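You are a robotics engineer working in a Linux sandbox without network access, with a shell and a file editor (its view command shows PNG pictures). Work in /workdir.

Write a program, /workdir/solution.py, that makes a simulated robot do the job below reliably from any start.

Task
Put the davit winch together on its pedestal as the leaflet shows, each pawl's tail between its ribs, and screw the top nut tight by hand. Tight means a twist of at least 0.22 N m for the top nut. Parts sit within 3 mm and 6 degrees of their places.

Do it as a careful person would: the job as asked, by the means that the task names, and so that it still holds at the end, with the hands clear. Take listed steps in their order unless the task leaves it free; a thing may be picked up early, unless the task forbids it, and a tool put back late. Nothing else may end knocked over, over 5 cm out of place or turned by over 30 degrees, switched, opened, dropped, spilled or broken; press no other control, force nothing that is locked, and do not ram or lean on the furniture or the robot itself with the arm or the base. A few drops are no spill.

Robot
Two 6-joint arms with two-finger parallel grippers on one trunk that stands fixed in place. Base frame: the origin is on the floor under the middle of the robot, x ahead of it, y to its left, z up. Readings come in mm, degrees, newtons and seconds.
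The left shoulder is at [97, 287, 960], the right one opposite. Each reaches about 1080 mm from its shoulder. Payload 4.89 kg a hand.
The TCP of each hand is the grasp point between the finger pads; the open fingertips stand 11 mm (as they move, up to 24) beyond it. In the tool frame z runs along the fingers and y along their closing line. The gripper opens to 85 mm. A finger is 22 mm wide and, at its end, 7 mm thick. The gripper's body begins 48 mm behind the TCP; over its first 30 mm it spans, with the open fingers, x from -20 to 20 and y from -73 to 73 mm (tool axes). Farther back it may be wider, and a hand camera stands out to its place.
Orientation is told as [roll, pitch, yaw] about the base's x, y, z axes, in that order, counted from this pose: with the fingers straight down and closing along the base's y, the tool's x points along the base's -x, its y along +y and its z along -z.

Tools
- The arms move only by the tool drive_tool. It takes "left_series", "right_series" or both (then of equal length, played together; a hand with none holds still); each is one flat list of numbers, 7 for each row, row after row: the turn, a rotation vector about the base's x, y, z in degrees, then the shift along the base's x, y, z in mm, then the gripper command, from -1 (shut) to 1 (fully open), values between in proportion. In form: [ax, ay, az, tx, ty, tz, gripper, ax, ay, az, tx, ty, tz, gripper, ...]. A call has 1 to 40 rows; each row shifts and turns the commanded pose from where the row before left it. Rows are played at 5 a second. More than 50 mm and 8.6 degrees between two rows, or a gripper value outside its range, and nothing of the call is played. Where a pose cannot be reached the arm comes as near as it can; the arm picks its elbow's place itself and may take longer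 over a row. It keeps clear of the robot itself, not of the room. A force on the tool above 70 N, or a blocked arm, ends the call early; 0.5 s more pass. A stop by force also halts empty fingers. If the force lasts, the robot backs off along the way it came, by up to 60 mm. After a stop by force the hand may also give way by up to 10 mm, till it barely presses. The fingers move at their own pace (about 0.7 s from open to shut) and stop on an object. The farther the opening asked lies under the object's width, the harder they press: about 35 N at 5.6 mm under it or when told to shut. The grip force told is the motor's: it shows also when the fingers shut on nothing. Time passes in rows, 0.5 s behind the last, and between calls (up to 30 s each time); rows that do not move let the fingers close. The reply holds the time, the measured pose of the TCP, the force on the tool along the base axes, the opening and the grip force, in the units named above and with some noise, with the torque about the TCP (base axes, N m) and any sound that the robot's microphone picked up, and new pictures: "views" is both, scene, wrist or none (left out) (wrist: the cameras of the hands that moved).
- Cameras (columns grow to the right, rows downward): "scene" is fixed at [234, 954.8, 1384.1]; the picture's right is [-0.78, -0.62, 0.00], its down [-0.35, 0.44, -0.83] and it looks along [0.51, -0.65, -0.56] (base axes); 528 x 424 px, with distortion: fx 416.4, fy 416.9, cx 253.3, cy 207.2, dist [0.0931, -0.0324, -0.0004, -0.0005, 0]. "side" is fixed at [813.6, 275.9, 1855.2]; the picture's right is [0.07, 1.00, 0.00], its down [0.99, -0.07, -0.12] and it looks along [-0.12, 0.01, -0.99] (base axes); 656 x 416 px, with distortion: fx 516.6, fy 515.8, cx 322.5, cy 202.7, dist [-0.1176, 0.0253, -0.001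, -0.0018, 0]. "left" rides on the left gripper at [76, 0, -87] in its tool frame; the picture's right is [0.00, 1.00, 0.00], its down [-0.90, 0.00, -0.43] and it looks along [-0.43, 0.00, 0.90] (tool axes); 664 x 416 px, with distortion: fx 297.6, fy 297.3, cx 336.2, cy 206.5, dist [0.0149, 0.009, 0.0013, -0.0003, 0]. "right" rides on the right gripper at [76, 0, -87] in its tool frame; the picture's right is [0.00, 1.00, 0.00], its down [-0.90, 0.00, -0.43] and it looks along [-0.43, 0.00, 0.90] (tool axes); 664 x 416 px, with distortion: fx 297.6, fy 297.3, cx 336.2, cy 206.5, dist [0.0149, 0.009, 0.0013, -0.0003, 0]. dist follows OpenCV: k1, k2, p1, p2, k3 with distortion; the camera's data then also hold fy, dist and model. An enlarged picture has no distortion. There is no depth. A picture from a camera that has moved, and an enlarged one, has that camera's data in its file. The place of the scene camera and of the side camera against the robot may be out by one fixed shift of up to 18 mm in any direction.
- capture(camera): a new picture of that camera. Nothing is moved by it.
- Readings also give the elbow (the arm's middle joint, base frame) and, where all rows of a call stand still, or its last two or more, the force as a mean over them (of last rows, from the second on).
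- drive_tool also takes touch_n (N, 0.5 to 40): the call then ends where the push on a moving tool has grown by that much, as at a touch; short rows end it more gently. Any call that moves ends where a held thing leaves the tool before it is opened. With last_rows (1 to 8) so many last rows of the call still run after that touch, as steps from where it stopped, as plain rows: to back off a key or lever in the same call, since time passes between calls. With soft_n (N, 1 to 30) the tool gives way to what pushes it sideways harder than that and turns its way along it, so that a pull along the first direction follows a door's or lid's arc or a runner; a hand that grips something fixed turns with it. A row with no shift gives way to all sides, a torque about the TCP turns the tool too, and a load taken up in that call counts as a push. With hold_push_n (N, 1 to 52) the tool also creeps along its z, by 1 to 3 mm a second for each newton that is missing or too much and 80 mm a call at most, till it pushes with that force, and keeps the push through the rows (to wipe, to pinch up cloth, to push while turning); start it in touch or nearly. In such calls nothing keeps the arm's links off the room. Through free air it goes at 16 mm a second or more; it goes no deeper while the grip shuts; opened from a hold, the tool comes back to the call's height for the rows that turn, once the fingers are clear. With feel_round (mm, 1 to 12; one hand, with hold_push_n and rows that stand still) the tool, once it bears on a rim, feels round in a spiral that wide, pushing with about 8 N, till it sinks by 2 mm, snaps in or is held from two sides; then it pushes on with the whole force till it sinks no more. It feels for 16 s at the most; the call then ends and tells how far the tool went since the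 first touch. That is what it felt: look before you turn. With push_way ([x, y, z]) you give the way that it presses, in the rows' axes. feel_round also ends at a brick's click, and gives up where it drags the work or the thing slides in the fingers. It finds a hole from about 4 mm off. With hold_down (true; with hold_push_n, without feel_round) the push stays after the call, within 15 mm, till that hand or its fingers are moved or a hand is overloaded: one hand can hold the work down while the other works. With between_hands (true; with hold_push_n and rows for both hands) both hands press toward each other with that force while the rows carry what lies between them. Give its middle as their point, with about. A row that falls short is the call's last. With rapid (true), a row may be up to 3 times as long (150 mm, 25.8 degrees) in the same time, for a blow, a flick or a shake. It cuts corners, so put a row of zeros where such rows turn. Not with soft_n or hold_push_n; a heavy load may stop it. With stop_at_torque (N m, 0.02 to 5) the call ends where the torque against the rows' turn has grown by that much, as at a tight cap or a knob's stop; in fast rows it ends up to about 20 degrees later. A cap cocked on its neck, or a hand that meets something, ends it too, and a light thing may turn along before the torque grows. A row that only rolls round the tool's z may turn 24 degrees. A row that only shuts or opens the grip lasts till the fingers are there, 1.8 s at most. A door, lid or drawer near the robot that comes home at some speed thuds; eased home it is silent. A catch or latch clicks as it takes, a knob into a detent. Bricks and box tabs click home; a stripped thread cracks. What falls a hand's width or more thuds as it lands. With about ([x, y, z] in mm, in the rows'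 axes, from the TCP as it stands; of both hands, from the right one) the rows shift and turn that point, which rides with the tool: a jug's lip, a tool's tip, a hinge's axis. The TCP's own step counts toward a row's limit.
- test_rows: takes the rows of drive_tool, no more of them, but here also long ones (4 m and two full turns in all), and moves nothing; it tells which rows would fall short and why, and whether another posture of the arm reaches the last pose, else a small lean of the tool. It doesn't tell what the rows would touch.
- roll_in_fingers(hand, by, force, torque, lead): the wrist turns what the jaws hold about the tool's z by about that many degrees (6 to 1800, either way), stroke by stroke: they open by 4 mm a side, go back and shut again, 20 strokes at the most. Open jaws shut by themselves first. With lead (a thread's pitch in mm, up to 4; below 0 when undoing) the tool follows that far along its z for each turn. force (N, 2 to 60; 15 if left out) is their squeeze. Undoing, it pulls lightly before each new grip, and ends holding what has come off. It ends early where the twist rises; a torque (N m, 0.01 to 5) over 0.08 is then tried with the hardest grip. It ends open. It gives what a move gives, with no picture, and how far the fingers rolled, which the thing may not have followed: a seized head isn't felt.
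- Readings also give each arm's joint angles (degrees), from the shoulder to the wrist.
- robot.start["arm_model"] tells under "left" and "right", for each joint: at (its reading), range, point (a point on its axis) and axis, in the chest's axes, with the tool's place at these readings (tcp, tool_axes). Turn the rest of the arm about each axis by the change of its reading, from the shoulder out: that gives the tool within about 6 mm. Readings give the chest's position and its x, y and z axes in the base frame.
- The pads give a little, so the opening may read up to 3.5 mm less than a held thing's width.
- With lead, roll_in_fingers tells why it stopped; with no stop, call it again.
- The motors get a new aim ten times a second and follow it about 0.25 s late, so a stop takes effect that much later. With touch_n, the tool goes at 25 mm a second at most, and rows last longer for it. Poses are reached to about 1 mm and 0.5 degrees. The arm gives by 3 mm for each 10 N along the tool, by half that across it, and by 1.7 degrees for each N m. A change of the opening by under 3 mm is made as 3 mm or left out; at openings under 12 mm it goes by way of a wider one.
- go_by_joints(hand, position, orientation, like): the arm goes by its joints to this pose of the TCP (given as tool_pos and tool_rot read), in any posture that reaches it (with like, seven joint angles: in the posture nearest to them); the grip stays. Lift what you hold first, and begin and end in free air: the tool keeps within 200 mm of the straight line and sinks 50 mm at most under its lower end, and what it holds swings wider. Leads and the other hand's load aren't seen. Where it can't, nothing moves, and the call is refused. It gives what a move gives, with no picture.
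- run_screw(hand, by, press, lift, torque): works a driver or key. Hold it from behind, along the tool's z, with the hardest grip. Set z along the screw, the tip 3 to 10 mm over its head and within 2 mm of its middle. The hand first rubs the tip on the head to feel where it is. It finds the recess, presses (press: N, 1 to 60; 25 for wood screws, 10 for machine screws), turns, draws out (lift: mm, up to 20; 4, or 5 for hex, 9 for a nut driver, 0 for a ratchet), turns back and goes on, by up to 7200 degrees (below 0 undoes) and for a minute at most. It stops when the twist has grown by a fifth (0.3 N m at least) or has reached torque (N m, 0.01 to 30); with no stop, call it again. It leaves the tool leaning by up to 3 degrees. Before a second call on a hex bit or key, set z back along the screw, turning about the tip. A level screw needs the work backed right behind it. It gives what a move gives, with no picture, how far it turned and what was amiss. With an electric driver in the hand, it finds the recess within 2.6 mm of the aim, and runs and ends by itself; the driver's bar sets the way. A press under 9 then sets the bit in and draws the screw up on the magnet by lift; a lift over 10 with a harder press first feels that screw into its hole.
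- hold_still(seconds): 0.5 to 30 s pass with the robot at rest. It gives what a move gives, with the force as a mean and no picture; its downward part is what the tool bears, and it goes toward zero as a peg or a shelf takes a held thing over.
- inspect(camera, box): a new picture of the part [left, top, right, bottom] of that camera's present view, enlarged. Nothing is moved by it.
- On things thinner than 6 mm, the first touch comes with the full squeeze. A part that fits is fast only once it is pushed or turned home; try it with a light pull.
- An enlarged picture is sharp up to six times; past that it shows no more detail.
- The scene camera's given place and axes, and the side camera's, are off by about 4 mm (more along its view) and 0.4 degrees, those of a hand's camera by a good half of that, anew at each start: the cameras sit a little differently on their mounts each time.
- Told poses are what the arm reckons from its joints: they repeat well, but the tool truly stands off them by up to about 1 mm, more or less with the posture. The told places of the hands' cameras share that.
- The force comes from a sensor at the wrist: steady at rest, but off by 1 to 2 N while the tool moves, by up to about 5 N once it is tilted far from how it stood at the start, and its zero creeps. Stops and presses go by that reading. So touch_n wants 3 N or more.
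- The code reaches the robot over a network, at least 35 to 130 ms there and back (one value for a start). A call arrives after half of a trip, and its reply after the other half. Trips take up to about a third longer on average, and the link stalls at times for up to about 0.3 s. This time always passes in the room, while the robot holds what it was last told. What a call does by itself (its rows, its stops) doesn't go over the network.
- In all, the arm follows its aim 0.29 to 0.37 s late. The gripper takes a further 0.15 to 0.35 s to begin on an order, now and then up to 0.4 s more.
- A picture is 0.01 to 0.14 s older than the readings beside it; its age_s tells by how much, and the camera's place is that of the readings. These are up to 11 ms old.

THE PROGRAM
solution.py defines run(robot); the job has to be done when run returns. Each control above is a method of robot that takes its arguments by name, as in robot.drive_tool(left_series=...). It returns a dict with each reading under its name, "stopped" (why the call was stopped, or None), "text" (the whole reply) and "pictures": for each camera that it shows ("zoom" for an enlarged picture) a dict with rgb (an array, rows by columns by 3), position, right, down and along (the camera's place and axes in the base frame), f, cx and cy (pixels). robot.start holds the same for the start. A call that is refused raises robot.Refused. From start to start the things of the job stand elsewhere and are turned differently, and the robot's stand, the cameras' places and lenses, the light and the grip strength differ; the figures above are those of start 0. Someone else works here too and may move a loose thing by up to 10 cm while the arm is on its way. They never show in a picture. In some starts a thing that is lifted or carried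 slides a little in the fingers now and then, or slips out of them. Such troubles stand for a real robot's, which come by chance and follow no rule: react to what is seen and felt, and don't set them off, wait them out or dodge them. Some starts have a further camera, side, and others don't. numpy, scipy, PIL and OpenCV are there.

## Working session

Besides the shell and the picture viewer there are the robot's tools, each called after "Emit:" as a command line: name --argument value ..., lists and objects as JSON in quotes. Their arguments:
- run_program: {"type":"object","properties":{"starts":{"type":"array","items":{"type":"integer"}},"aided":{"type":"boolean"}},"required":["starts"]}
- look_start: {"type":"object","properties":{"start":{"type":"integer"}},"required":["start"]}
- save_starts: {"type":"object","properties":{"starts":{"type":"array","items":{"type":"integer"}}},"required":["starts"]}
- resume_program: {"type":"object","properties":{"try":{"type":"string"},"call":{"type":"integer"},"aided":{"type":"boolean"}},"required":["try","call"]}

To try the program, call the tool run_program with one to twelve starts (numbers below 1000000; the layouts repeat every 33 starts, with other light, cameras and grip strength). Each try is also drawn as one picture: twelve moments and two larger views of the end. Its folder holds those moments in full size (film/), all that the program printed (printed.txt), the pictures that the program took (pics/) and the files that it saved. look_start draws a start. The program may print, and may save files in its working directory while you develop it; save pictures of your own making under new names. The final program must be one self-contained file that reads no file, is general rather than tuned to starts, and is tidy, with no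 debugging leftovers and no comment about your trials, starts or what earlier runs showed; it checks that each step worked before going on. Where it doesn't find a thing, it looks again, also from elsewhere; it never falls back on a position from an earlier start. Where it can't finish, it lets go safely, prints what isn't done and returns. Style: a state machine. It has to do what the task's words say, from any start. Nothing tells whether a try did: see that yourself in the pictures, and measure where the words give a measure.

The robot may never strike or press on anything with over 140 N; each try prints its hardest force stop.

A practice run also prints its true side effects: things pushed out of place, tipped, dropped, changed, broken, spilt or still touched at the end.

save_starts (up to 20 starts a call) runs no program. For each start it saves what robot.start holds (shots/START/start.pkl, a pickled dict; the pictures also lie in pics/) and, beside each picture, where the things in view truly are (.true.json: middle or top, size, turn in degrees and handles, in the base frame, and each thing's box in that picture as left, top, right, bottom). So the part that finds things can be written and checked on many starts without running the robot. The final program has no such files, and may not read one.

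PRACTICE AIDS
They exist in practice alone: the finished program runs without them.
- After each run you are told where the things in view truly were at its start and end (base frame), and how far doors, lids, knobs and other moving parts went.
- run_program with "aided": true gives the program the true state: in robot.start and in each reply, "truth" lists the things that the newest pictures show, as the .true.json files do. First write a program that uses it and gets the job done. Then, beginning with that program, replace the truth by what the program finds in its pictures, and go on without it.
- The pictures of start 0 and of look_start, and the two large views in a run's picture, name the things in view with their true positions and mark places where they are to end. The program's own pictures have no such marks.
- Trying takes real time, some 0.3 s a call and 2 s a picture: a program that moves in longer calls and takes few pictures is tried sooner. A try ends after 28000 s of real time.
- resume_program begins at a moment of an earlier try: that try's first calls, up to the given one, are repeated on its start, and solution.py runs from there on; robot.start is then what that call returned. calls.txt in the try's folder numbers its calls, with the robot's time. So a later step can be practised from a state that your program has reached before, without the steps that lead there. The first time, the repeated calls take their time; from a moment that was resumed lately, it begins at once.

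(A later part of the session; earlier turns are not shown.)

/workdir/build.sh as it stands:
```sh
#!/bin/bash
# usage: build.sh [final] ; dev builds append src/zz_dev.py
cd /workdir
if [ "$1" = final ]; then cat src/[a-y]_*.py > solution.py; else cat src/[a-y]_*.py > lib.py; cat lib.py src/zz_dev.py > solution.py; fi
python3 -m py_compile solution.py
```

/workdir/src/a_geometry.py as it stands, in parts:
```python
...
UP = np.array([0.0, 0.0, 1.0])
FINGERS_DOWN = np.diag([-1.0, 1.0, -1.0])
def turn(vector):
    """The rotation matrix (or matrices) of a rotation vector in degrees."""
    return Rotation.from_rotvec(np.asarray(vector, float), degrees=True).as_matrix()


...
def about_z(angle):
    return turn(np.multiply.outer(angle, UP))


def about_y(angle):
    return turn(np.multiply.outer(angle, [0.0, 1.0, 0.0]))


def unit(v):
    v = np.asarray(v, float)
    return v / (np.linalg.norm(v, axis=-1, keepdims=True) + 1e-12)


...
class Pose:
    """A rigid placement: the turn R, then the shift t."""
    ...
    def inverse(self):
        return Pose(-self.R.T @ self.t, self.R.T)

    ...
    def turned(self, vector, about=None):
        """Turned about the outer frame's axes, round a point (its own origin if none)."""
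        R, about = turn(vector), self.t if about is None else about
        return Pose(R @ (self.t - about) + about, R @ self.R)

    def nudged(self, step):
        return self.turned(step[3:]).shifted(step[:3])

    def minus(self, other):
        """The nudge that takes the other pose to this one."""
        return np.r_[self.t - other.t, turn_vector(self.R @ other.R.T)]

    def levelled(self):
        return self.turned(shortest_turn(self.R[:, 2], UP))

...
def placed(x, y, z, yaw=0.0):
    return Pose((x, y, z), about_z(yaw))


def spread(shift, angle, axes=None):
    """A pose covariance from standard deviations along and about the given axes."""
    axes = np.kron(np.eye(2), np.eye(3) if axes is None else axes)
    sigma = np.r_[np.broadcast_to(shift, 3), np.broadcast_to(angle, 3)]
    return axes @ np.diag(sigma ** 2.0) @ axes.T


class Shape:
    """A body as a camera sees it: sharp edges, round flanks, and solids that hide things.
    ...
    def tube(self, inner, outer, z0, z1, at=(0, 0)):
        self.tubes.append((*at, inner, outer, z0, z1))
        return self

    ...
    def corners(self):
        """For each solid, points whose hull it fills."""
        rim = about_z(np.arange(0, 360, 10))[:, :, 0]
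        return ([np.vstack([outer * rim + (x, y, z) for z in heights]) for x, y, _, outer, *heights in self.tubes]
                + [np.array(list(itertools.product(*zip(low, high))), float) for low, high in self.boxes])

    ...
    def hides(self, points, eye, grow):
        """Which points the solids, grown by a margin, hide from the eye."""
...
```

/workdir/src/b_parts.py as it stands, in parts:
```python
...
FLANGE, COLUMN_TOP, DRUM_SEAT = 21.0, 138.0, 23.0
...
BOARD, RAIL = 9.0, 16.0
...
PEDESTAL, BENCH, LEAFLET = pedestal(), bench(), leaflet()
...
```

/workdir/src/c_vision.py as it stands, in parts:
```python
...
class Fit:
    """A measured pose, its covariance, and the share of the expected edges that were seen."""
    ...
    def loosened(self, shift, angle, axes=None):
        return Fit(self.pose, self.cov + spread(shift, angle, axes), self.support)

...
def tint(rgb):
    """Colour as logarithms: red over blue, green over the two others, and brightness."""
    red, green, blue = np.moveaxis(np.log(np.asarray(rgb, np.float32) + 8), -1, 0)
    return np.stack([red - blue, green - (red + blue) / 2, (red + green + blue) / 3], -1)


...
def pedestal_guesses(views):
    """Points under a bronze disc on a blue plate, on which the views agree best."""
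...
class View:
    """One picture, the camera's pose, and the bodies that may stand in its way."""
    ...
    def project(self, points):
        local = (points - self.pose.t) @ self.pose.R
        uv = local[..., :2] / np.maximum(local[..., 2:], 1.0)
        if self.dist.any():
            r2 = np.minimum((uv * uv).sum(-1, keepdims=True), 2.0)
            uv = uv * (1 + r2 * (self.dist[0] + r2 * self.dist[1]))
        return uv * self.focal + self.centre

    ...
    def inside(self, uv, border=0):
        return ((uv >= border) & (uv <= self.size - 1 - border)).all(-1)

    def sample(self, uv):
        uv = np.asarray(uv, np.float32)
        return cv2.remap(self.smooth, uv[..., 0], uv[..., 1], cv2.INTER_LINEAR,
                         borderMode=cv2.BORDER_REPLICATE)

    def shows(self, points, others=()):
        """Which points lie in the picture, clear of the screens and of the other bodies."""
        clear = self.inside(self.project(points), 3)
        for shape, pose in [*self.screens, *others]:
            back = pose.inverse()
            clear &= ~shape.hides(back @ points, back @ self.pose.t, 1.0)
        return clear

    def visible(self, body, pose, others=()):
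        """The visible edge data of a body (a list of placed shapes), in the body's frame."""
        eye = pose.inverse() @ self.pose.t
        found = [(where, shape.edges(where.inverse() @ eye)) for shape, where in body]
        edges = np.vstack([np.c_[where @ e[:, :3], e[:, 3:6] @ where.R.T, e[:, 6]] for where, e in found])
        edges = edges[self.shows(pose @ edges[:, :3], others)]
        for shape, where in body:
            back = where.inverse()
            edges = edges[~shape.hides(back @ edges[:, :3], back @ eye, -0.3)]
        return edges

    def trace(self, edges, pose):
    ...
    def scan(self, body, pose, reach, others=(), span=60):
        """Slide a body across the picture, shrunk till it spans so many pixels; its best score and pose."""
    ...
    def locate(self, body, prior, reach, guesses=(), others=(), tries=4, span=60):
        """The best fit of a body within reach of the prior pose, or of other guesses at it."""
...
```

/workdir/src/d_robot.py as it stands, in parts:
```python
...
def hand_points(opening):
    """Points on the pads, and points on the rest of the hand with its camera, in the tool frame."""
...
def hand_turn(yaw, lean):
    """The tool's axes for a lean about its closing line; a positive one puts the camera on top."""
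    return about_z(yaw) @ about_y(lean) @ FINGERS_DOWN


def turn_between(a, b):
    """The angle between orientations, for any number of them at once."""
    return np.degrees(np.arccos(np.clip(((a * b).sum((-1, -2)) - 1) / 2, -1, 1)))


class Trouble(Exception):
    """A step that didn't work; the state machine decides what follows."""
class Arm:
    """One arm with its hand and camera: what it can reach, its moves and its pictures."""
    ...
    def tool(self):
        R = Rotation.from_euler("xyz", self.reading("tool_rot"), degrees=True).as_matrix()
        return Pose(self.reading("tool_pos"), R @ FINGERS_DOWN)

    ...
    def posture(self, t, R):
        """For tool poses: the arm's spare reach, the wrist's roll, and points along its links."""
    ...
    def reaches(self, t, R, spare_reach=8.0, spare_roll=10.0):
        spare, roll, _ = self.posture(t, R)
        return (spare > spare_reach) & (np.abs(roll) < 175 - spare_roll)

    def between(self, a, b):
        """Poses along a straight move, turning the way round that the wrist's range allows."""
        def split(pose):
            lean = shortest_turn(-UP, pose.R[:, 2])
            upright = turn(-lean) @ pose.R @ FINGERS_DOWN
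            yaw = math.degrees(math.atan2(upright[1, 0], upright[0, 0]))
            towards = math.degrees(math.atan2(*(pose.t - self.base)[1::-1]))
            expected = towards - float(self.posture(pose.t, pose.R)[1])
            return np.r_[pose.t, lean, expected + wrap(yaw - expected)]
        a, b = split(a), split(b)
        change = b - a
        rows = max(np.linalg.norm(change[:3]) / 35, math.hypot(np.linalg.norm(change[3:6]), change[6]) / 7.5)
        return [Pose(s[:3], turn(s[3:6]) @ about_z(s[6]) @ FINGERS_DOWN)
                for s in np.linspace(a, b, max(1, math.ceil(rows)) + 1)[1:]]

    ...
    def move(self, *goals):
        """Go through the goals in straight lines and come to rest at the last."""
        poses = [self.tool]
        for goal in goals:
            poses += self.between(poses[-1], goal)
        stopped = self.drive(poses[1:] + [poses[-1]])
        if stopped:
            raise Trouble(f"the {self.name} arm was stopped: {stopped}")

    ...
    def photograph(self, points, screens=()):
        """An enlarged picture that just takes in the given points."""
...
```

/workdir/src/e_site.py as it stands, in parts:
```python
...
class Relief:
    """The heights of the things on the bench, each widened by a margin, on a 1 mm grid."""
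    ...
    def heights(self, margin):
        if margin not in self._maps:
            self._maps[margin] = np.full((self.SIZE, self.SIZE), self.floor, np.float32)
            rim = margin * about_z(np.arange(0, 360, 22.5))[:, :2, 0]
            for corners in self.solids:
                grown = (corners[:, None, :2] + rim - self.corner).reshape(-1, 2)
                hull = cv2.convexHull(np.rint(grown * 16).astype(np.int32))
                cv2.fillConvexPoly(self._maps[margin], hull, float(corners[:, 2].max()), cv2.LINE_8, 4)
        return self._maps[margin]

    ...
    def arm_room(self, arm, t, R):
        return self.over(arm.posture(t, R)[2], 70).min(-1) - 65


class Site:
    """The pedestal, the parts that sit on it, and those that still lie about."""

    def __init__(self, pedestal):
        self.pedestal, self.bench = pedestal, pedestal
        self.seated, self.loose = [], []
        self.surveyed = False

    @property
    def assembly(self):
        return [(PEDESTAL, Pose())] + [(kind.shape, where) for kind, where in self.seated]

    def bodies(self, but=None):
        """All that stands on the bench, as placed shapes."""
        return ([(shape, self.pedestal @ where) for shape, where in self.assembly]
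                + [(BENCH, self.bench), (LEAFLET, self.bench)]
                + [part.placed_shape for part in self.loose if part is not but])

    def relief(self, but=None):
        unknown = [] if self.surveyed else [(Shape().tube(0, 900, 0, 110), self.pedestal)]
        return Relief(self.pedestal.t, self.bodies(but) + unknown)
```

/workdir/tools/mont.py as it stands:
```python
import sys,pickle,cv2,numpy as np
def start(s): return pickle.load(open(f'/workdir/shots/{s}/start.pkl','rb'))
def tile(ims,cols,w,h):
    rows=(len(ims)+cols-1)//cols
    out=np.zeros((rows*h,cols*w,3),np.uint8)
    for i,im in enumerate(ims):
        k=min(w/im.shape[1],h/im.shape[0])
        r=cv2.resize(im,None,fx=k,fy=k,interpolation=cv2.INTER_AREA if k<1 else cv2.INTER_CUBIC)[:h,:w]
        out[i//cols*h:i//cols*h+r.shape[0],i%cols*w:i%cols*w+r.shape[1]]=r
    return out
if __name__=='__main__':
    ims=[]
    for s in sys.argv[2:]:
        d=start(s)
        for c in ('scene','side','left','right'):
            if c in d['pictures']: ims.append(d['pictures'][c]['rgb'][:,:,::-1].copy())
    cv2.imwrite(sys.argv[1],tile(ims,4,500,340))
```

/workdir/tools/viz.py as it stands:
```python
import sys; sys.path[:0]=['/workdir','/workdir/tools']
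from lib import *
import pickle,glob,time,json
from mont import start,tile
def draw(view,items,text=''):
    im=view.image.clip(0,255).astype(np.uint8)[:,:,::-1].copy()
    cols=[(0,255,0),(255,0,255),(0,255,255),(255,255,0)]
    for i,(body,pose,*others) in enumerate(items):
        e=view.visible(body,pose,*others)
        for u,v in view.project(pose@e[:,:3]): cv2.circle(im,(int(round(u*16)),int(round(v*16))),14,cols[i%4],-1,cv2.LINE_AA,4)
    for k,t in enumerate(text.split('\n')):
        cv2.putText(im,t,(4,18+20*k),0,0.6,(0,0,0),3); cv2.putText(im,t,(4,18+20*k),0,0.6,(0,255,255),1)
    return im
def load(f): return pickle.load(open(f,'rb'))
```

```bash
cd /workdir; python3 - <<'E'
p='/workdir/src/d_robot.py'; s=open(p).read()
s=s.replace('''    def between(self, a, b):
        """Poses along a straight move, turning the way round that the wrist's range allows."""''','''    def effort(self, start, t, R):
        """The turn that it takes to get from one pose to others, within the wrist's range."""
        roll = self.posture(t, R)[1] - self.posture(start.t, start.R)[1]
        return np.hypot(roll, np.degrees(np.arccos(np.clip(R[..., 2] @ start.R[:, 2], -1, 1))))

    def swing(self, a, b):
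        """Poses along a straight move, turning the way round that the wrist's range allows."""''')
s=s.replace('''        rows = max(np.linalg.norm(change[:3]) / 35, math.hypot(np.linalg.norm(change[3:6]), change[6]) / 7.5)
        return [Pose(s[:3], turn(s[3:6]) @ about_z(s[6]) @ FINGERS_DOWN)
                for s in np.linspace(a, b, max(1, math.ceil(rows)) + 1)[1:]]''','''        rows = max(np.linalg.norm(change[:3]) / 35, (np.linalg.norm(change[3:6]) + abs(change[6])) / 8)
        return [Pose(s[:3], turn(s[3:6]) @ about_z(s[6]) @ FINGERS_DOWN)
                for s in np.linspace(a, b, int(rows) + 2)]''')
s=s.replace('''            poses += self.between(poses[-1], goal)
''','''            start, change = poses[-1], goal.minus(poses[-1])
            rows = int(max(np.linalg.norm(change[:3]) / 45, np.linalg.norm(change[3:]) / 8.4)) + 1
            poses += [start.nudged(change * (k + 1) / rows) for k in range(rows)]
''')
open(p,'w').write(s)
p='/workdir/src/c_vision.py'; s=open(p).read()
s=s.replace('''        clear = self.inside(self.project(points), 3)
        for shape, pose in [*self.screens, *others]:
            back = pose.inverse()
            clear &= ~shape.hides(back @ points, back @ self.pose.t, 1.0)
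        return clear
''','''        return self.inside(self.project(points), 3) & in_sight(points, self.pose.t, [*self.screens, *others], 1.0)
''')
s=s.replace('''        for shape, where in body:
            back = where.inverse()
            edges = edges[~shape.hides(back @ edges[:, :3], back @ eye, -0.3)]
        return edges
''','''        return edges[in_sight(edges[:, :3], eye, body, -0.3)]
''')
open(p,'w').write(s)
p='/workdir/src/a_geometry.py'; s=open(p).read()
s=s.rstrip()+'''


def in_sight(points, eye, bodies, grow=-0.3):
    """Which points the eye sees past some placed shapes."""
    clear = np.ones(len(points), bool)
    for shape, pose in bodies:
        back = pose.inverse()
        clear &= ~shape.hides(back @ points, back @ eye, grow)
    return clear


def hoop(radius, z=0.0, count=24):
    return about_z(np.arange(count) * 360 / count)[:, :, 0] * radius + z * UP


'''
s=s.replace('''        rim = about_z(np.arange(0, 360, 10))[:, :, 0]
        return ([np.vstack([outer * rim + (x, y, z) for z in heights]) for x, y, _, outer, *heights in self.tubes]''','''        return ([np.vstack([hoop(outer, z, 36) + (x, y, 0) for z in ends]) for x, y, _, outer, *ends in self.tubes]''')
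open(p,'w').write(s)
p='/workdir/src/e_site.py'; s=open(p).read()
s=s.replace('''            rim = margin * about_z(np.arange(0, 360, 22.5))[:, :2, 0]
            for corners in self.solids:
                grown = (corners[:, None, :2] + rim - self.corner).reshape(-1, 2)''','''            rim = hoop(margin)[:, :2]
            for corners in self.solids:
                grown = (corners[:, None, :2] + rim - self.corner).reshape(-1, 2)''')
open(p,'w').write(s)
E
cat > src/f_plan.py <<'E'
# ------------------------------------------------------------------------------ planning

TRAVEL_ROOM = 22
YAWS = np.arange(0.0, 360.0, 15.0)


def stack(poses):
    return np.array([pose.t for pose in poses]), np.array([pose.R for pose in poses])


def route(arm, goal, relief, load=()):
    """Way-points that go up, across and down to the goal, no higher than the bench needs."""
    points = np.vstack([*hand_points(round(arm.width)), *load])
    t, R = stack(arm.swing(arm.tool, goal))
    for _ in range(4):
        room = np.minimum(relief.room(t, R, points, TRAVEL_ROOM), relief.arm_room(arm, t, R))
        t[:, 2] += np.maximum(TRAVEL_ROOM - room, 0)
        for _ in range(10 * len(t)):
            t[1:-1, 2] = np.maximum(t[1:-1, 2], (t[:-2, 2] + t[2:, 2]) / 2)
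        for _ in range(60):
            too_far = arm.posture(t, R)[0] < 4
            t[too_far] += 4 * unit((arm.base - t[too_far]) * (1, 1, 0))
    return [Pose(*pair) for pair in zip(t, R)] + [goal]


def viewpoint(arm, site, points, distance, dislike):
    """A tool pose from which the camera sees the points, or None.

    dislike gives a cost for lines of sight and tool orientations.
    """
    relief, middle = site.relief(), points.mean(0)
    yaw, lean, stretch = np.array(list(itertools.product(YAWS, range(-20, 60, 10), (1, 1.3, 1.7)))).T
    R = hand_turn(yaw, lean)
    sight = R @ about_y(-15) @ UP
    eye = middle - sight * (distance * stretch)[:, None]
    t = eye - R @ arm.mount.t
    hand = np.vstack(hand_points(round(arm.width)))
    usable = (arm.reaches(t, R, 20) & (relief.room(t, R, hand, TRAVEL_ROOM) > TRAVEL_ROOM)
              & (relief.arm_room(arm, t, R) > TRAVEL_ROOM))
    cost = dislike(sight, R) + 2 * (stretch - 1) + arm.effort(arm.tool, t, R) / 250
    best, least = None, np.inf
    for k in sorted(np.flatnonzero(usable), key=lambda k: cost[k]):
        if cost[k] >= least:
            break
        total = cost[k] + 5 * (1 - in_sight(points, eye[k], site.bodies()).mean())
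        if total < least:
            best, least = Pose(t[k], R[k]), total
    return best


def slant(wanted):
    """A dislike of lines of sight that aren't so far from the vertical."""
    return lambda sight, R: ((np.degrees(np.arccos(-sight[:, 2])) - wanted) / 20) ** 2


E
cat > src/g_job.py <<'E'
# ----------------------------------------------------------------------------- the state machine


class State(Enum):
    FIND_PEDESTAL = auto()
    CALIBRATE = auto()
    SURVEY = auto()
    CHOOSE = auto()
    DONE = auto()


class Job:
    """The states of the job. Each method named after a state does its work and names the next."""

    def __init__(self, robot):
        self.robot = robot
        self.arms = [Arm(robot, "left"), Arm(robot, "right")]
        self.site = None

    def nearest_arms(self, point):
        return sorted(self.arms, key=lambda arm: np.linalg.norm(point - arm.base))

    def travel(self, arm, goal, but=None, load=()):
        """Move an arm over the bench to a goal, once the other one is out of its way."""
        for other in self.arms:
            rest = Pose(other.base + (360, other.side * 80, 140), FINGERS_DOWN)
            if other is not arm and np.linalg.norm(other.tool.t - rest.t) > 20:
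                other.move(*route(other, rest, self.site.relief()))
        arm.move(*route(arm, goal, self.site.relief(but), load))

    def look(self, arms, points, distance, dislike, frame=None):
        """A picture of the points by the first of the arms that can get a view, or None."""
        for arm in arms:
            pose = viewpoint(arm, self.site, points, distance, dislike)
            if pose:
                self.travel(arm, pose)
                return arm.photograph(points if frame is None else frame)
        return None

    def find_pedestal(self):
        views = [View(picture) for picture in self.robot.start["pictures"].values()]
        for guess, angle in itertools.product(pedestal_guesses(views), (10, 30)):
            self.site = Site(Pose(guess), blanket=280)
            view = self.look(self.nearest_arms(guess), guess + hoop(120, 20), 400, slant(angle))
            fit = view and recognise_pedestal(view, guess)
            if fit:
                self.site = Site(fit.pose, blanket=110)
                return State.CALIBRATE
        raise Trouble("the pedestal wasn't found")

    def calibrate(self):
        site, body = self.site, self.site.assembly
        for arm in self.nearest_arms(site.pedestal.t)[::-1]:
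            views, fits = [], []
            for _ in range(4):
                def dislike(sight, R):
                    apart = np.min([np.full(len(R), 120.0)] + [turn_between(R, view.tool.R) for view in views], 0)
                    return 0.3 * slant(30)(sight, R) - apart / 30
                points = site.pedestal @ np.vstack([hoop(62, FLANGE), hoop(16, COLUMN_TOP)])
                view = self.look([arm], points, 230, dislike, site.pedestal @ np.vstack([hoop(90, 13), hoop(20, COLUMN_TOP)]))
                if view is None:
                    break
                fit = view.locate(body, Fit(site.pedestal, spread(8, 3)), 12, span=150)
                print(arm.name, fit.support, fit.pose.minus(site.pedestal).round(2))
                if fit.support > 0.45:
                    views.append(view)
                    fits.append(fit)
            if len(fits) >= 3:
                arm.mount, site.pedestal = hand_eye(views, fits, arm.mount)
                print(arm.name, arm.mount.t, site.pedestal.t, site.pedestal.yaw)
        return State.SURVEY

    def survey(self):
        site = self.site
        for y, x in itertools.product((-380, -160, 160, 380), (-100, 110)):
            middle = site.bench @ (x, y, BOARD)
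            self.look(self.nearest_arms(middle), middle + hoop(60), 330, slant(0), middle + hoop(155))
        return State.DONE


def run(robot):
    job, state = Job(robot), State.FIND_PEDESTAL
    while state is not State.DONE:
        state = getattr(job, state.name.lower())()
E
python3 - <<'E'
p='/workdir/src/e_site.py'; s=open(p).read()
s=s.replace('''    """The pedestal, the parts that sit on it, and those that still lie about."""

    def __init__(self, pedestal):
        self.pedestal, self.bench = pedestal, pedestal
        self.seated, self.loose = [], []
        self.surveyed = False
''','''    """The pedestal, the parts that sit on it, and those that still lie about.

    Until the bench has been surveyed, the hands keep above a blanket that covers it all.
    """

    def __init__(self, pedestal, blanket):
        self.pedestal, self.bench, self.blanket = pedestal, pedestal, blanket
        self.seated, self.loose = [], []
''')
s=s.replace('''        unknown = [] if self.surveyed else [(Shape().tube(0, 900, 0, 110), self.pedestal)]
        return Relief(self.pedestal.t, self.bodies(but) + unknown)
''','''        return Relief(self.pedestal.t, self.bodies(but) + [(Shape().tube(0, 900, 0, self.blanket), self.pedestal)])


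def recognise_pedestal(view, guess):
    """The pedestal's fit near a guessed point, or None; its white label tells which way it faces."""
    body, sight = [(PEDESTAL, Pose())], unit(guess - view.pose.t)
    scans = sorted((view.scan(body, Pose(guess + deeper * sight, about_z(yaw)), 60, span=90)
                    for deeper in range(-60, 61, 15) for yaw in range(0, 180, 6)), key=lambda scan: -scan[0])
    fits = []
    for (_, pose), quarter in itertools.product(scans[:3], range(0, 360, 90)):
        fit = view.locate(body, Fit(pose.turned(quarter * UP), spread(20, (1, 1, 5))), 8, span=120)
        strips = [fit.pose @ np.linspace((x, -40, 12.8), (x, 40, 12.8), 40) for x in (-76, 76)]
        label, plate = np.median(tint(view.sample(view.project(np.array(strips)))), 1)
        if fit.support > 0.4 and label[0] > plate[0] + 0.2:
            fits.append(fit)
    return max(fits, key=lambda fit: fit.support, default=None)


def hand_eye(views, fits, mount):
    """The camera's true mount and the pedestal's pose, from several fits of the pedestal."""
    def poses(x):
        return mount.nudged(x[:6]), fits[0].pose.levelled().nudged(np.r_[x[6:9], 0, 0, x[9]])

    def misses(x):
        camera, pedestal = poses(x)
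        rows = [np.linalg.solve(np.linalg.cholesky(fit.loosened(0.2, 0.05).cov),
                                (view.tool @ camera @ view.pose.inverse() @ fit.pose).minus(pedestal))
                for view, fit in zip(views, fits)]
        return np.r_[np.concatenate(rows), x[:3] / 2.0, x[3:6] / 0.3]
    return poses(least_squares(misses, np.zeros(10), loss="soft_l1", f_scale=2.0).x)
''')
open(p,'w').write(s)
E
cat > src/zz_dev.py <<'E'


# ======================================================= development only
import pickle, traceback, time as _time, copy as _copy


def _pack(reply):
    out = dict(reply); out["pictures"] = {}
    for k, p in (reply.get("pictures") or {}).items():
        q = dict(p); q["png"] = cv2.imencode(".png", q.pop("rgb"))[1].tobytes(); out["pictures"][k] = q
    return out


class _Recorder:
    def __init__(self, robot):
        self._robot, self.start, self.Refused = robot, robot.start, robot.Refused
        self._file = open("log.pkl", "wb"); self.count = 0
        pickle.dump(("start", {}, _pack(robot.start)), self._file); self._file.flush()

    def __getattr__(self, name):
        if name.startswith("_"):
            raise AttributeError(name)
        def call(**kw):
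            self.count += 1
            try:
                reply = getattr(self._robot, name)(**kw)
            except self.Refused as e:
                pickle.dump((name, kw, "REFUSED " + str(e)), self._file); self._file.flush(); raise
            pickle.dump((name, kw, _pack(reply)), self._file); self._file.flush()
            return reply
        return call


_run = run


def run(robot):
    t0 = _time.time()
    try:
        _run(_Recorder(robot))
    except Exception:
        print(traceback.format_exc())
    print("real time", round(_time.time() - t0))
E
./build.sh; cat > tools/t5.py <<'E'
from viz import *
for s in range(33):
    d=start(s); T=json.load(open(f'/workdir/shots/{s}/pics/000_scene.true.json'))['things']
    p=[t for t in T if 'pedestal' in t['name']][0]; P=placed(*p['centre'][:2],725,p['yaw']+90)
    t=time.time()
    g=pedestal_guesses([View(v) for v in d['pictures'].values()])
    g2=pedestal_guesses([View(v) for k,v in d['pictures'].items() if k!='side'])
    print(s,np.round(g[0]-P.t),np.round(g2[0]-P.t),len(g),'%.1f'%(time.time()-t))
E
cd tools; python3 t5.py
```

```text
0 [ 5.  0. -5.] [ 5.  0. -5.] 3 1.7
1 [ 2.  7. -5.] [ 2.  7. -5.] 3 1.6
2 [-5.  5. 10.] [-5.  5. 10.] 3 1.6
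3 [ 6. -3. -5.] [ 6. -3. -5.] 3 1.6
4 [ 5.  7. -5.] [ 5. -1. -5.] 3 1.6
5 [-4.  7. 10.] [-4. -1. 10.] 3 1.7
6 [ 8. -5. -5.] [ 0. -5. 10.] 3 1.7
7 [ 0.  8. 10.] [-8.  0. 10.] 3 1.7
8 [ 4.  1. -5.] [ 4.  1. -5.] 3 1.7
9 [ 4. -3. -5.] [ 4.  5. -5.] 3 1.7
10 [ 3.  9. -5.] [11.  1. -5.] 3 1.7
11 [ 2. -4. 10.] [ 2. -4. 10.] 3 1.7
12 [-5.  1. 10.] [-5.  1. 10.] 3 1.7
13 [10.  5. -5.] [10.  5. -5.] 3 1.8
14 [-4.  2. 10.] [ 4.  2. 10.] 3 1.7
15 [-5. -1. 10.] [-5. -1. 10.] 3 1.7
16 [ 3. -7. -5.] [ 3. -7. -5.] 3 1.7
17 [-4. -1. 10.] [-4. -1. 10.] 3 1.7
18 [12.  1. -5.] [ 4.  1. -5.] 3 1.6
19 [-1. -5. -5.] [-1. -5. -5.] 3 1.6
20 [ 4. -3. 10.] [-4. -3. 10.] 3 1.6
21 [ 2. -4. 10.] [ 2. -4. 10.] 3 1.6
22 [-5.  1. 10.] [-5.  1. 10.] 3 1.6
23 [-5.  9. 10.] [11.  1. -5.] 3 1.6
24 [ 6.  5. -5.] [ 6. -3. -5.] 3 1.5
25 [ 3.  1. -5.] [ 3.  1. -5.] 3 1.5
26 [ 5.  7. -5.] [-3.  7. -5.] 3 1.5
27 [ 8. -2. -5.] [ 8. -2. -5.] 3 1.5
28 [-7.  2. 10.] [-7.  2. 10.] 3 1.5
29 [ 5. -4. -5.] [ 5. -4. -5.] 3 1.4
30 [ 2. -5. 10.] [ 2. -5. 10.] 3 1.4
31 [ 9. -5. -5.] [ 9. -5. -5.] 3 1.4
32 [10.  4. -5.] [10.  4. -5.] 3 1.3
```

Emit:
run_program --starts '[0,2,22,28]'

```text
start 0: the program ran to its end; ended at 106 s after 40 calls; force stops 0; side effects: none; picture: runs/010_start0/film.png
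truly, at the start (base frame, mm): winch pedestal middle [761.0, 248.0, 794.0], turned -90.0 degrees; gear bush middle [660.0, 105.0, 742.0], turned -90.0 degrees; winch gear middle [720.0, 105.0, 740.0], turned -90.0 degrees; winch pawl middle [660.0, -7.0, 740.0], turned -90.0 degrees; roller bearing middle [795.0, 100.0, 744.0], turned -90.0 degrees; thrust washer middle [873.0, 100.0, 743.0], turned -90.0 degrees; gear bush middle [660.0, 55.0, 742.0], turned -90.0 degrees; winch gear middle [720.0, 40.0, 740.0], turned -90.0 degrees; winch pawl middle [660.0, -77.0, 740.0], turned -90.0 degrees; roller bearing middle [795.0, 25.0, 744.0], turned -90.0 degrees; thrust washer middle [873.0, 20.0, 743.0], turned -90.0 degrees; bearing spacer middle [725.0, -27.0, 742.0], turned -90.0 degrees; winch drum middle [926.0, 610.0, 777.0], turned 120.0 degrees; lower jaw middle [855.0, 430.0, 745.0], turned -90.0 degrees; stripper ring middle [662.0, 450.0, 740.0], turned -163.0 degrees; upper jaw middle [735.0, 578.0, 744.0], turned -118.0 degrees
truly, at the end (base frame, mm): winch pedestal middle [761.0, 248.0, 794.0], turned -90.0 degrees; gear bush middle [660.0, 105.0, 742.0], turned -90.0 degrees; winch gear middle [720.0, 105.0, 740.0], turned -90.0 degrees; winch pawl middle [660.0, -7.0, 740.0], turned -90.0 degrees; roller bearing middle [795.0, 100.0, 744.0], turned -90.0 degrees; thrust washer middle [873.0, 100.0, 743.0], turned -90.0 degrees; gear bush middle [660.0, 55.0, 742.0], turned -90.0 degrees; winch gear middle [720.0, 40.0, 740.0], turned -90.0 degrees; winch pawl middle [660.0, -77.0, 740.0], turned -90.0 degrees; roller bearing middle [795.0, 25.0, 744.0], turned -90.0 degrees; thrust washer middle [873.0, 20.0, 743.0], turned -90.0 degrees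; bearing spacer middle [725.0, -27.0, 742.0], turned -90.0 degrees; winch drum middle [926.0, 610.0, 777.0], turned 120.0 degrees; lower jaw middle [855.0, 430.0, 745.0], turned -90.0 degrees; stripper ring middle [662.0, 450.0, 740.0], turned -163.0 degrees; upper jaw middle [735.0, 578.0, 744.0], turned -118.0 degrees
right 0.8638631805364397 [ 3.19 -1.57 -1.34 -0.36 -0.16 -0.29]
right 0.8611812666215739 [ 6.81 -4.05  0.39 -0.15 -0.61 -0.26]
right 0.8585302952148951 [ 3.55  0.77 -0.2   0.35 -0.17 -0.29]
right 0.8689149713519484 [ 4.96 -1.54 -0.93  0.28 -0.38 -0.3 ]
right [ 75.42590827  -0.82360707 -90.63566913] [761.19739003 247.26793413 726.10992899] -0.27079942813548014
left 0.8346171359135665 [-3.18  3.28 -1.71  0.03  0.32  0.45]
left 0.7928569364159261 [-1.37 -2.61 -0.05 -0.21  0.15  0.4 ]
left 0.8071794000187701 [ 3.1   1.17 -0.23  0.   -0.11  0.42]
left 0.7736534416289265 [ 1.13  3.73 -2.9   0.25  0.3   0.52]
left [ 74.75479838  -1.59727133 -86.41019229] [760.91555901 247.88198074 724.39786861] -0.2879486521685255
real time 113

start 2: the program ran to its end; ended at 113 s after 40 calls; force stops 0; side effects: none; picture: runs/010_start2/film.png
truly, at the start (base frame, mm): winch pedestal middle [795.0, 203.0, 794.0], turned -82.0 degrees; gear bush middle [710.0, 55.0, 742.0], turned -90.0 degrees; winch gear middle [770.0, 55.0, 740.0], turned -90.0 degrees; winch pawl middle [710.0, -57.0, 740.0], turned -90.0 degrees; roller bearing middle [845.0, 50.0, 744.0], turned -90.0 degrees; thrust washer middle [923.0, 50.0, 743.0], turned -90.0 degrees; gear bush middle [716.0, 84.0, 742.0], turned -123.0 degrees; winch gear middle [676.0, -2.0, 739.0], turned -113.0 degrees; winch pawl middle [692.0, -118.0, 740.0], turned -4.0 degrees;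 roller bearing middle [845.0, -25.0, 744.0], turned -90.0 degrees; thrust washer middle [923.0, -30.0, 743.0], turned -90.0 degrees; bearing spacer middle [775.0, -77.0, 742.0], turned -90.0 degrees; winch drum middle [933.0, 556.0, 779.0], turned -36.0 degrees; lower jaw middle [905.0, 380.0, 745.0], turned -90.0 degrees; stripper ring middle [679.0, 422.0, 736.0], turned 12.0 degrees; upper jaw middle [754.0, 544.0, 744.0], turned 138.0 degrees
truly, at the end (base frame, mm): winch pedestal middle [795.0, 203.0, 794.0], turned -82.0 degrees; gear bush middle [710.0, 55.0, 742.0], turned -90.0 degrees; winch gear middle [770.0, 55.0, 740.0], turned -90.0 degrees; winch pawl middle [710.0, -57.0, 740.0], turned -90.0 degrees; roller bearing middle [845.0, 50.0, 744.0], turned -90.0 degrees; thrust washer middle [923.0, 50.0, 743.0], turned -90.0 degrees; gear bush middle [716.0, 84.0, 742.0], turned -123.0 degrees; winch gear middle [676.0, -2.0, 739.0], turned -113.0 degrees; winch pawl middle [692.0, -118.0, 740.0], turned -4.0 degrees; roller bearing middle [845.0, -25.0, 744.0], turned -90.0 degrees; thrust washer middle [923.0, -30.0, 743.0], turned -90.0 degrees; bearing spacer middle [775.0, -77.0, 742.0], turned -90.0 degrees; winch drum middle [933.0, 556.0, 779.0], turned -36.0 degrees; lower jaw middle [905.0, 380.0, 745.0], turned -90.0 degrees; stripper ring middle [679.0, 422.0, 736.0], turned 12.0 degrees; upper jaw middle [754.0, 544.0, 744.0], turned 138.0 degrees
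right 0.8556878659715815 [-3.21  2.29 -0.79 -0.12  0.23 -0.17]
right 0.8644013441434114 [ 0.13 -0.79 -0.   -0.11 -0.22 -0.27]
right 0.8799827469840713 [ 1.18  3.74  0.1   0.19 -0.   -0.43]
right 0.8757520309203206 [-1.31  4.08 -1.25  0.12  0.22 -0.21]
right [ 76.04857762  -0.73390905 -87.98516204] [795.44019341 203.54645719 724.95496225] 8.307972639637951
left 0.8582529098566282 [-0.3  -1.74  0.74 -0.   -0.04  0.34]
left 0.8183267974252906 [ 1.07  0.56 -0.24 -0.02  0.22  0.13]
left 0.7825497454384617 [-1.83  1.18  0.34  0.01 -0.04  0.22]
left 0.8644178602021446 [-1.87 -0.41 -0.65 -0.05 -0.21  0.22]
left [ 75.95607439   0.51420539 -86.44311533] [795.14201666 203.61984313 725.31030534] 8.380326076500582
real time 119

start 22: the program ran to its end; ended at 96 s after 39 calls; force stops 0; side effects: none; picture: runs/010_start22/film.png
truly, at the start (base frame, mm): winch pedestal middle [611.0, -481.0, 794.0], turned -133.0 degrees; gear bush middle [414.0, -498.0, 742.0], turned 174.0 degrees; winch gear middle [478.0, -541.0, 740.0], turned -135.0 degrees; winch pawl middle [356.0, -578.0, 740.0], turned -135.0 degrees; roller bearing middle [527.0, -597.0, 744.0], turned -135.0 degrees; thrust washer middle [582.0, -652.0, 743.0], turned -135.0 degrees; gear bush middle [427.0, -469.0, 742.0], turned -43.0 degrees; winch gear middle [432.0, -587.0, 740.0], turned -135.0 degrees; winch pawl middle [306.0, -627.0, 740.0], turned -135.0 degrees; roller bearing middle [474.0, -650.0, 744.0], turned -135.0 degrees; thrust washer middle [526.0, -709.0, 743.0], turned -135.0 degrees; bearing spacer middle [388.0, -638.0, 742.0], turned -135.0 degrees; winch drum middle [909.0, -290.0, 780.0], turned -32.0 degrees; lower jaw middle [803.0, -406.0, 745.0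], turned -135.0 degrees; stripper ring middle [697.0, -231.0, 743.0], turned -56.0 degrees; upper jaw middle [798.0, -185.0, 744.0], turned -135.0 degrees
truly, at the end (base frame, mm): winch pedestal middle [611.0, -481.0, 794.0], turned -133.0 degrees; gear bush middle [414.0, -498.0, 742.0], turned 174.0 degrees; winch gear middle [478.0, -541.0, 740.0], turned -135.0 degrees; winch pawl middle [356.0, -578.0, 740.0], turned -135.0 degrees; roller bearing middle [527.0, -597.0, 744.0], turned -135.0 degrees; thrust washer middle [582.0, -652.0, 743.0], turned -135.0 degrees; gear bush middle [427.0, -469.0, 742.0], turned -43.0 degrees; winch gear middle [432.0, -587.0, 740.0], turned -135.0 degrees; winch pawl middle [306.0, -627.0, 740.0], turned -135.0 degrees; roller bearing middle [474.0, -650.0, 744.0], turned -135.0 degrees; thrust washer middle [526.0, -709.0, 743.0], turned -135.0 degrees; bearing spacer middle [388.0, -638.0, 742.0], turned -135.0 degrees; winch drum middle [909.0, -290.0, 780.0], turned -32.0 degrees; lower jaw middle [803.0, -406.0, 745.0], turned -135.0 degrees; stripper ring middle [697.0, -231.0, 743.0], turned -56.0 degrees; upper jaw middle [798.0, -185.0, 744.0], turned -135.0 degrees
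left 0.7541871759900525 [ 0.64 -0.19 -8.55  0.04  0.03 -0.13]
left 0.7689498223181742 [-0.24  3.36 -8.38 -0.05 -0.17  0.01]
left 0.784752344573836 [-0.8   3.1  -7.7  -0.   -0.07 -0.01]
left 0.7552403181799751 [-0.38  2.17 -8.36 -0.01 -0.22  0.2 ]
left [ 77.03346079  -2.10858597 -87.90439246] [ 612.04015096 -481.45111273  724.98620058] -42.99991770340836
right 0.8488650805810374 [-4.13 -0.81  5.62  0.06 -0.07 -0.14]
right 0.8096752457833257 [-1.14 -2.86  6.11  0.03  0.11 -0.22]
right 0.8230447033667777 [-1.96  0.71  6.03  0.05 -0.07 -0.09]
right 0.8044859602755458 [-1.02 -4.66  4.96  0.18  0.1  -0.16]
right [ 73.90248339  -0.38912115 -81.6817853 ] [ 611.3960013  -481.73404872  725.39660563] -43.00023014395112
real time 98

start 28: the program ran to its end; ended at 91 s after 39 calls; force stops 0; side effects: none; picture: runs/010_start28/film.png
truly, at the start (base frame, mm): winch pedestal middle [733.0, 390.0, 794.0], turned -35.0 degrees; gear bush middle [746.0, 187.0, 742.0], turned -45.0 degrees; winch gear middle [788.0, 230.0, 740.0], turned -45.0 degrees; winch pawl middle [825.0, 108.0, 740.0], turned -45.0 degrees; roller bearing middle [845.0, 279.0, 744.0], turned -45.0 degrees; thrust washer middle [900.0, 334.0, 743.0], turned -45.0 degrees; gear bush middle [780.0, 129.0, 742.0], turned -166.0 degrees; winch gear middle [834.0, 184.0, 740.0], turned -45.0 degrees; winch pawl middle [875.0, 58.0, 740.0], turned -45.0 degrees; roller bearing middle [898.0, 226.0, 744.0], turned -45.0 degrees; thrust washer middle [957.0, 278.0, 743.0], turned -45.0 degrees; bearing spacer middle [885.0, 140.0, 742.0], turned -45.0 degrees; winch drum middle [614.0, 690.0, 779.0], turned -50.0 degrees; lower jaw middle [654.0, 555.0, 745.0], turned -45.0 degrees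; stripper ring middle [467.0, 435.0, 739.0], turned 48.0 degrees; upper jaw middle [513.0, 588.0, 737.0], turned -180.0 degrees
truly, at the end (base frame, mm): winch pedestal middle [733.0, 390.0, 794.0], turned -35.0 degrees; gear bush middle [746.0, 187.0, 742.0], turned -45.0 degrees; winch gear middle [788.0, 230.0, 740.0], turned -45.0 degrees; winch pawl middle [825.0, 108.0, 740.0], turned -45.0 degrees; roller bearing middle [845.0, 279.0, 744.0], turned -45.0 degrees; thrust washer middle [900.0, 334.0, 743.0], turned -45.0 degrees; gear bush middle [780.0, 129.0, 742.0], turned -166.0 degrees; winch gear middle [834.0, 184.0, 740.0], turned -45.0 degrees; winch pawl middle [875.0, 58.0, 740.0], turned -45.0 degrees; roller bearing middle [898.0, 226.0, 744.0], turned -45.0 degrees; thrust washer middle [957.0, 278.0, 743.0], turned -45.0 degrees; bearing spacer middle [885.0, 140.0, 742.0], turned -45.0 degrees; winch drum middle [614.0, 690.0, 779.0], turned -50.0 degrees; lower jaw middle [654.0, 555.0, 745.0], turned -45.0 degrees; stripper ring middle [467.0, 435.0, 739.0], turned 48.0 degrees; upper jaw middle [513.0, 588.0, 737.0], turned -180.0 degrees
right 0.8384476413139287 [-4.   -2.55  4.73 -0.02  0.29  0.15]
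right 0.84245151797356 [-1.2  -2.03  5.39 -0.05  0.08 -0.22]
right 0.8997451786752435 [-1.88 -2.27  5.61 -0.07  0.13 -0.01]
right 0.8552590329260897 [-2.18 -2.78  5.09 -0.14  0.18 -0.05]
right [ 76.4826662   -0.74462738 -85.45178498] [734.05081498 390.86634444 726.75114964] 55.047428943838035
left 0.8671370645573916 [ 2.98 -0.2  -2.81  0.04 -0.16 -0.08]
left 0.859379689585971 [ 0.4  -0.25 -5.   -0.15 -0.05 -0.12]
left 0.8325115315548426 [-1.43 -0.64 -4.65  0.06  0.09  0.01]
left 0.8562436322449588 [-0.4   3.53 -3.08  0.14 -0.01 -0.05]
left [ 76.72763885  -1.40133138 -89.32522137] [733.46426585 390.78862515 725.50113895] 54.94685476754457
real time 96
```

```bash
cd /workdir/tools; cat >> viz.py <<'E'
def unpack(reply):
    if isinstance(reply,str): return reply
    out=dict(reply); out['pictures']={}
    for k,p in reply['pictures'].items():
        q=dict(p); q['rgb']=cv2.imdecode(np.frombuffer(q.pop('png'),np.uint8),1); out['pictures'][k]=q
    return out
def readlog(run):
    f=open(glob.glob(f'/workdir/runs/{run}*/log.pkl')[0] if '_' not in run else f'/workdir/runs/{run}/log.pkl','rb'); L=[]
    while True:
        try: n,k,r=pickle.load(f)
        except Exception: return L
        L.append((n,k,unpack(r)))
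class Diverged(BaseException): pass
class Replay:
    class Refused(Exception): pass
    def __init__(s,run): s.log=readlog(run); s.start=s.log[0][2]; s.count=0
    def __getattr__(s,name):
        if name.startswith('_'): raise AttributeError(name)
        def call(**kw):
            s.count+=1
            if s.count>=len(s.log) or s.log[s.count][0]!=name: raise Diverged(f'{s.count} {name}')
            r=s.log[s.count][2]
            if isinstance(r,str): raise s.Refused(r)
            return r
        return call
E
cat > t6.py <<'E'
from viz import *
ims=[]
for run in ('010_start2','010_start28'):
    L=readlog(run); ims+=[r['pictures']['zoom']['rgb'][:,:,::-1] for n,k,r in L if n=='inspect'][-8:]
cv2.imwrite('/workdir/v/t.png',tile(ims,4,500,313))
E
python3 t6.py; head -30 ../runs/010_start2/calls.txt | cut -c1-200; du -sh ../runs/010_start2; df -h /workdir | tail -1
```

```text
1 5.0 s drive_tool
2 8.1 s drive_tool
3 8.2 s inspect
4 14.3 s drive_tool
5 20.3 s drive_tool
6 20.4 s inspect
7 25.9 s drive_tool
8 25.9 s inspect
9 34.8 s drive_tool
10 36.3 s drive_tool
11 36.3 s inspect
12 41.2 s drive_tool
13 41.3 s inspect
14 47.4 s drive_tool
15 51.8 s drive_tool
16 51.8 s inspect
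17 57.5 s drive_tool
18 57.5 s inspect
19 66.2 s drive_tool
20 66.3 s inspect
21 70.7 s drive_tool
22 70.8 s inspect
23 76.3 s drive_tool
24 80.7 s drive_tool
25 80.7 s inspect
26 85.1 s drive_tool
27 85.2 s inspect
28 90.6 s drive_tool
29 95.6 s drive_tool
30 95.6 s inspect
21M	../runs/010_start2
/dev/vda        252G  1.9G   80G   3% /
```

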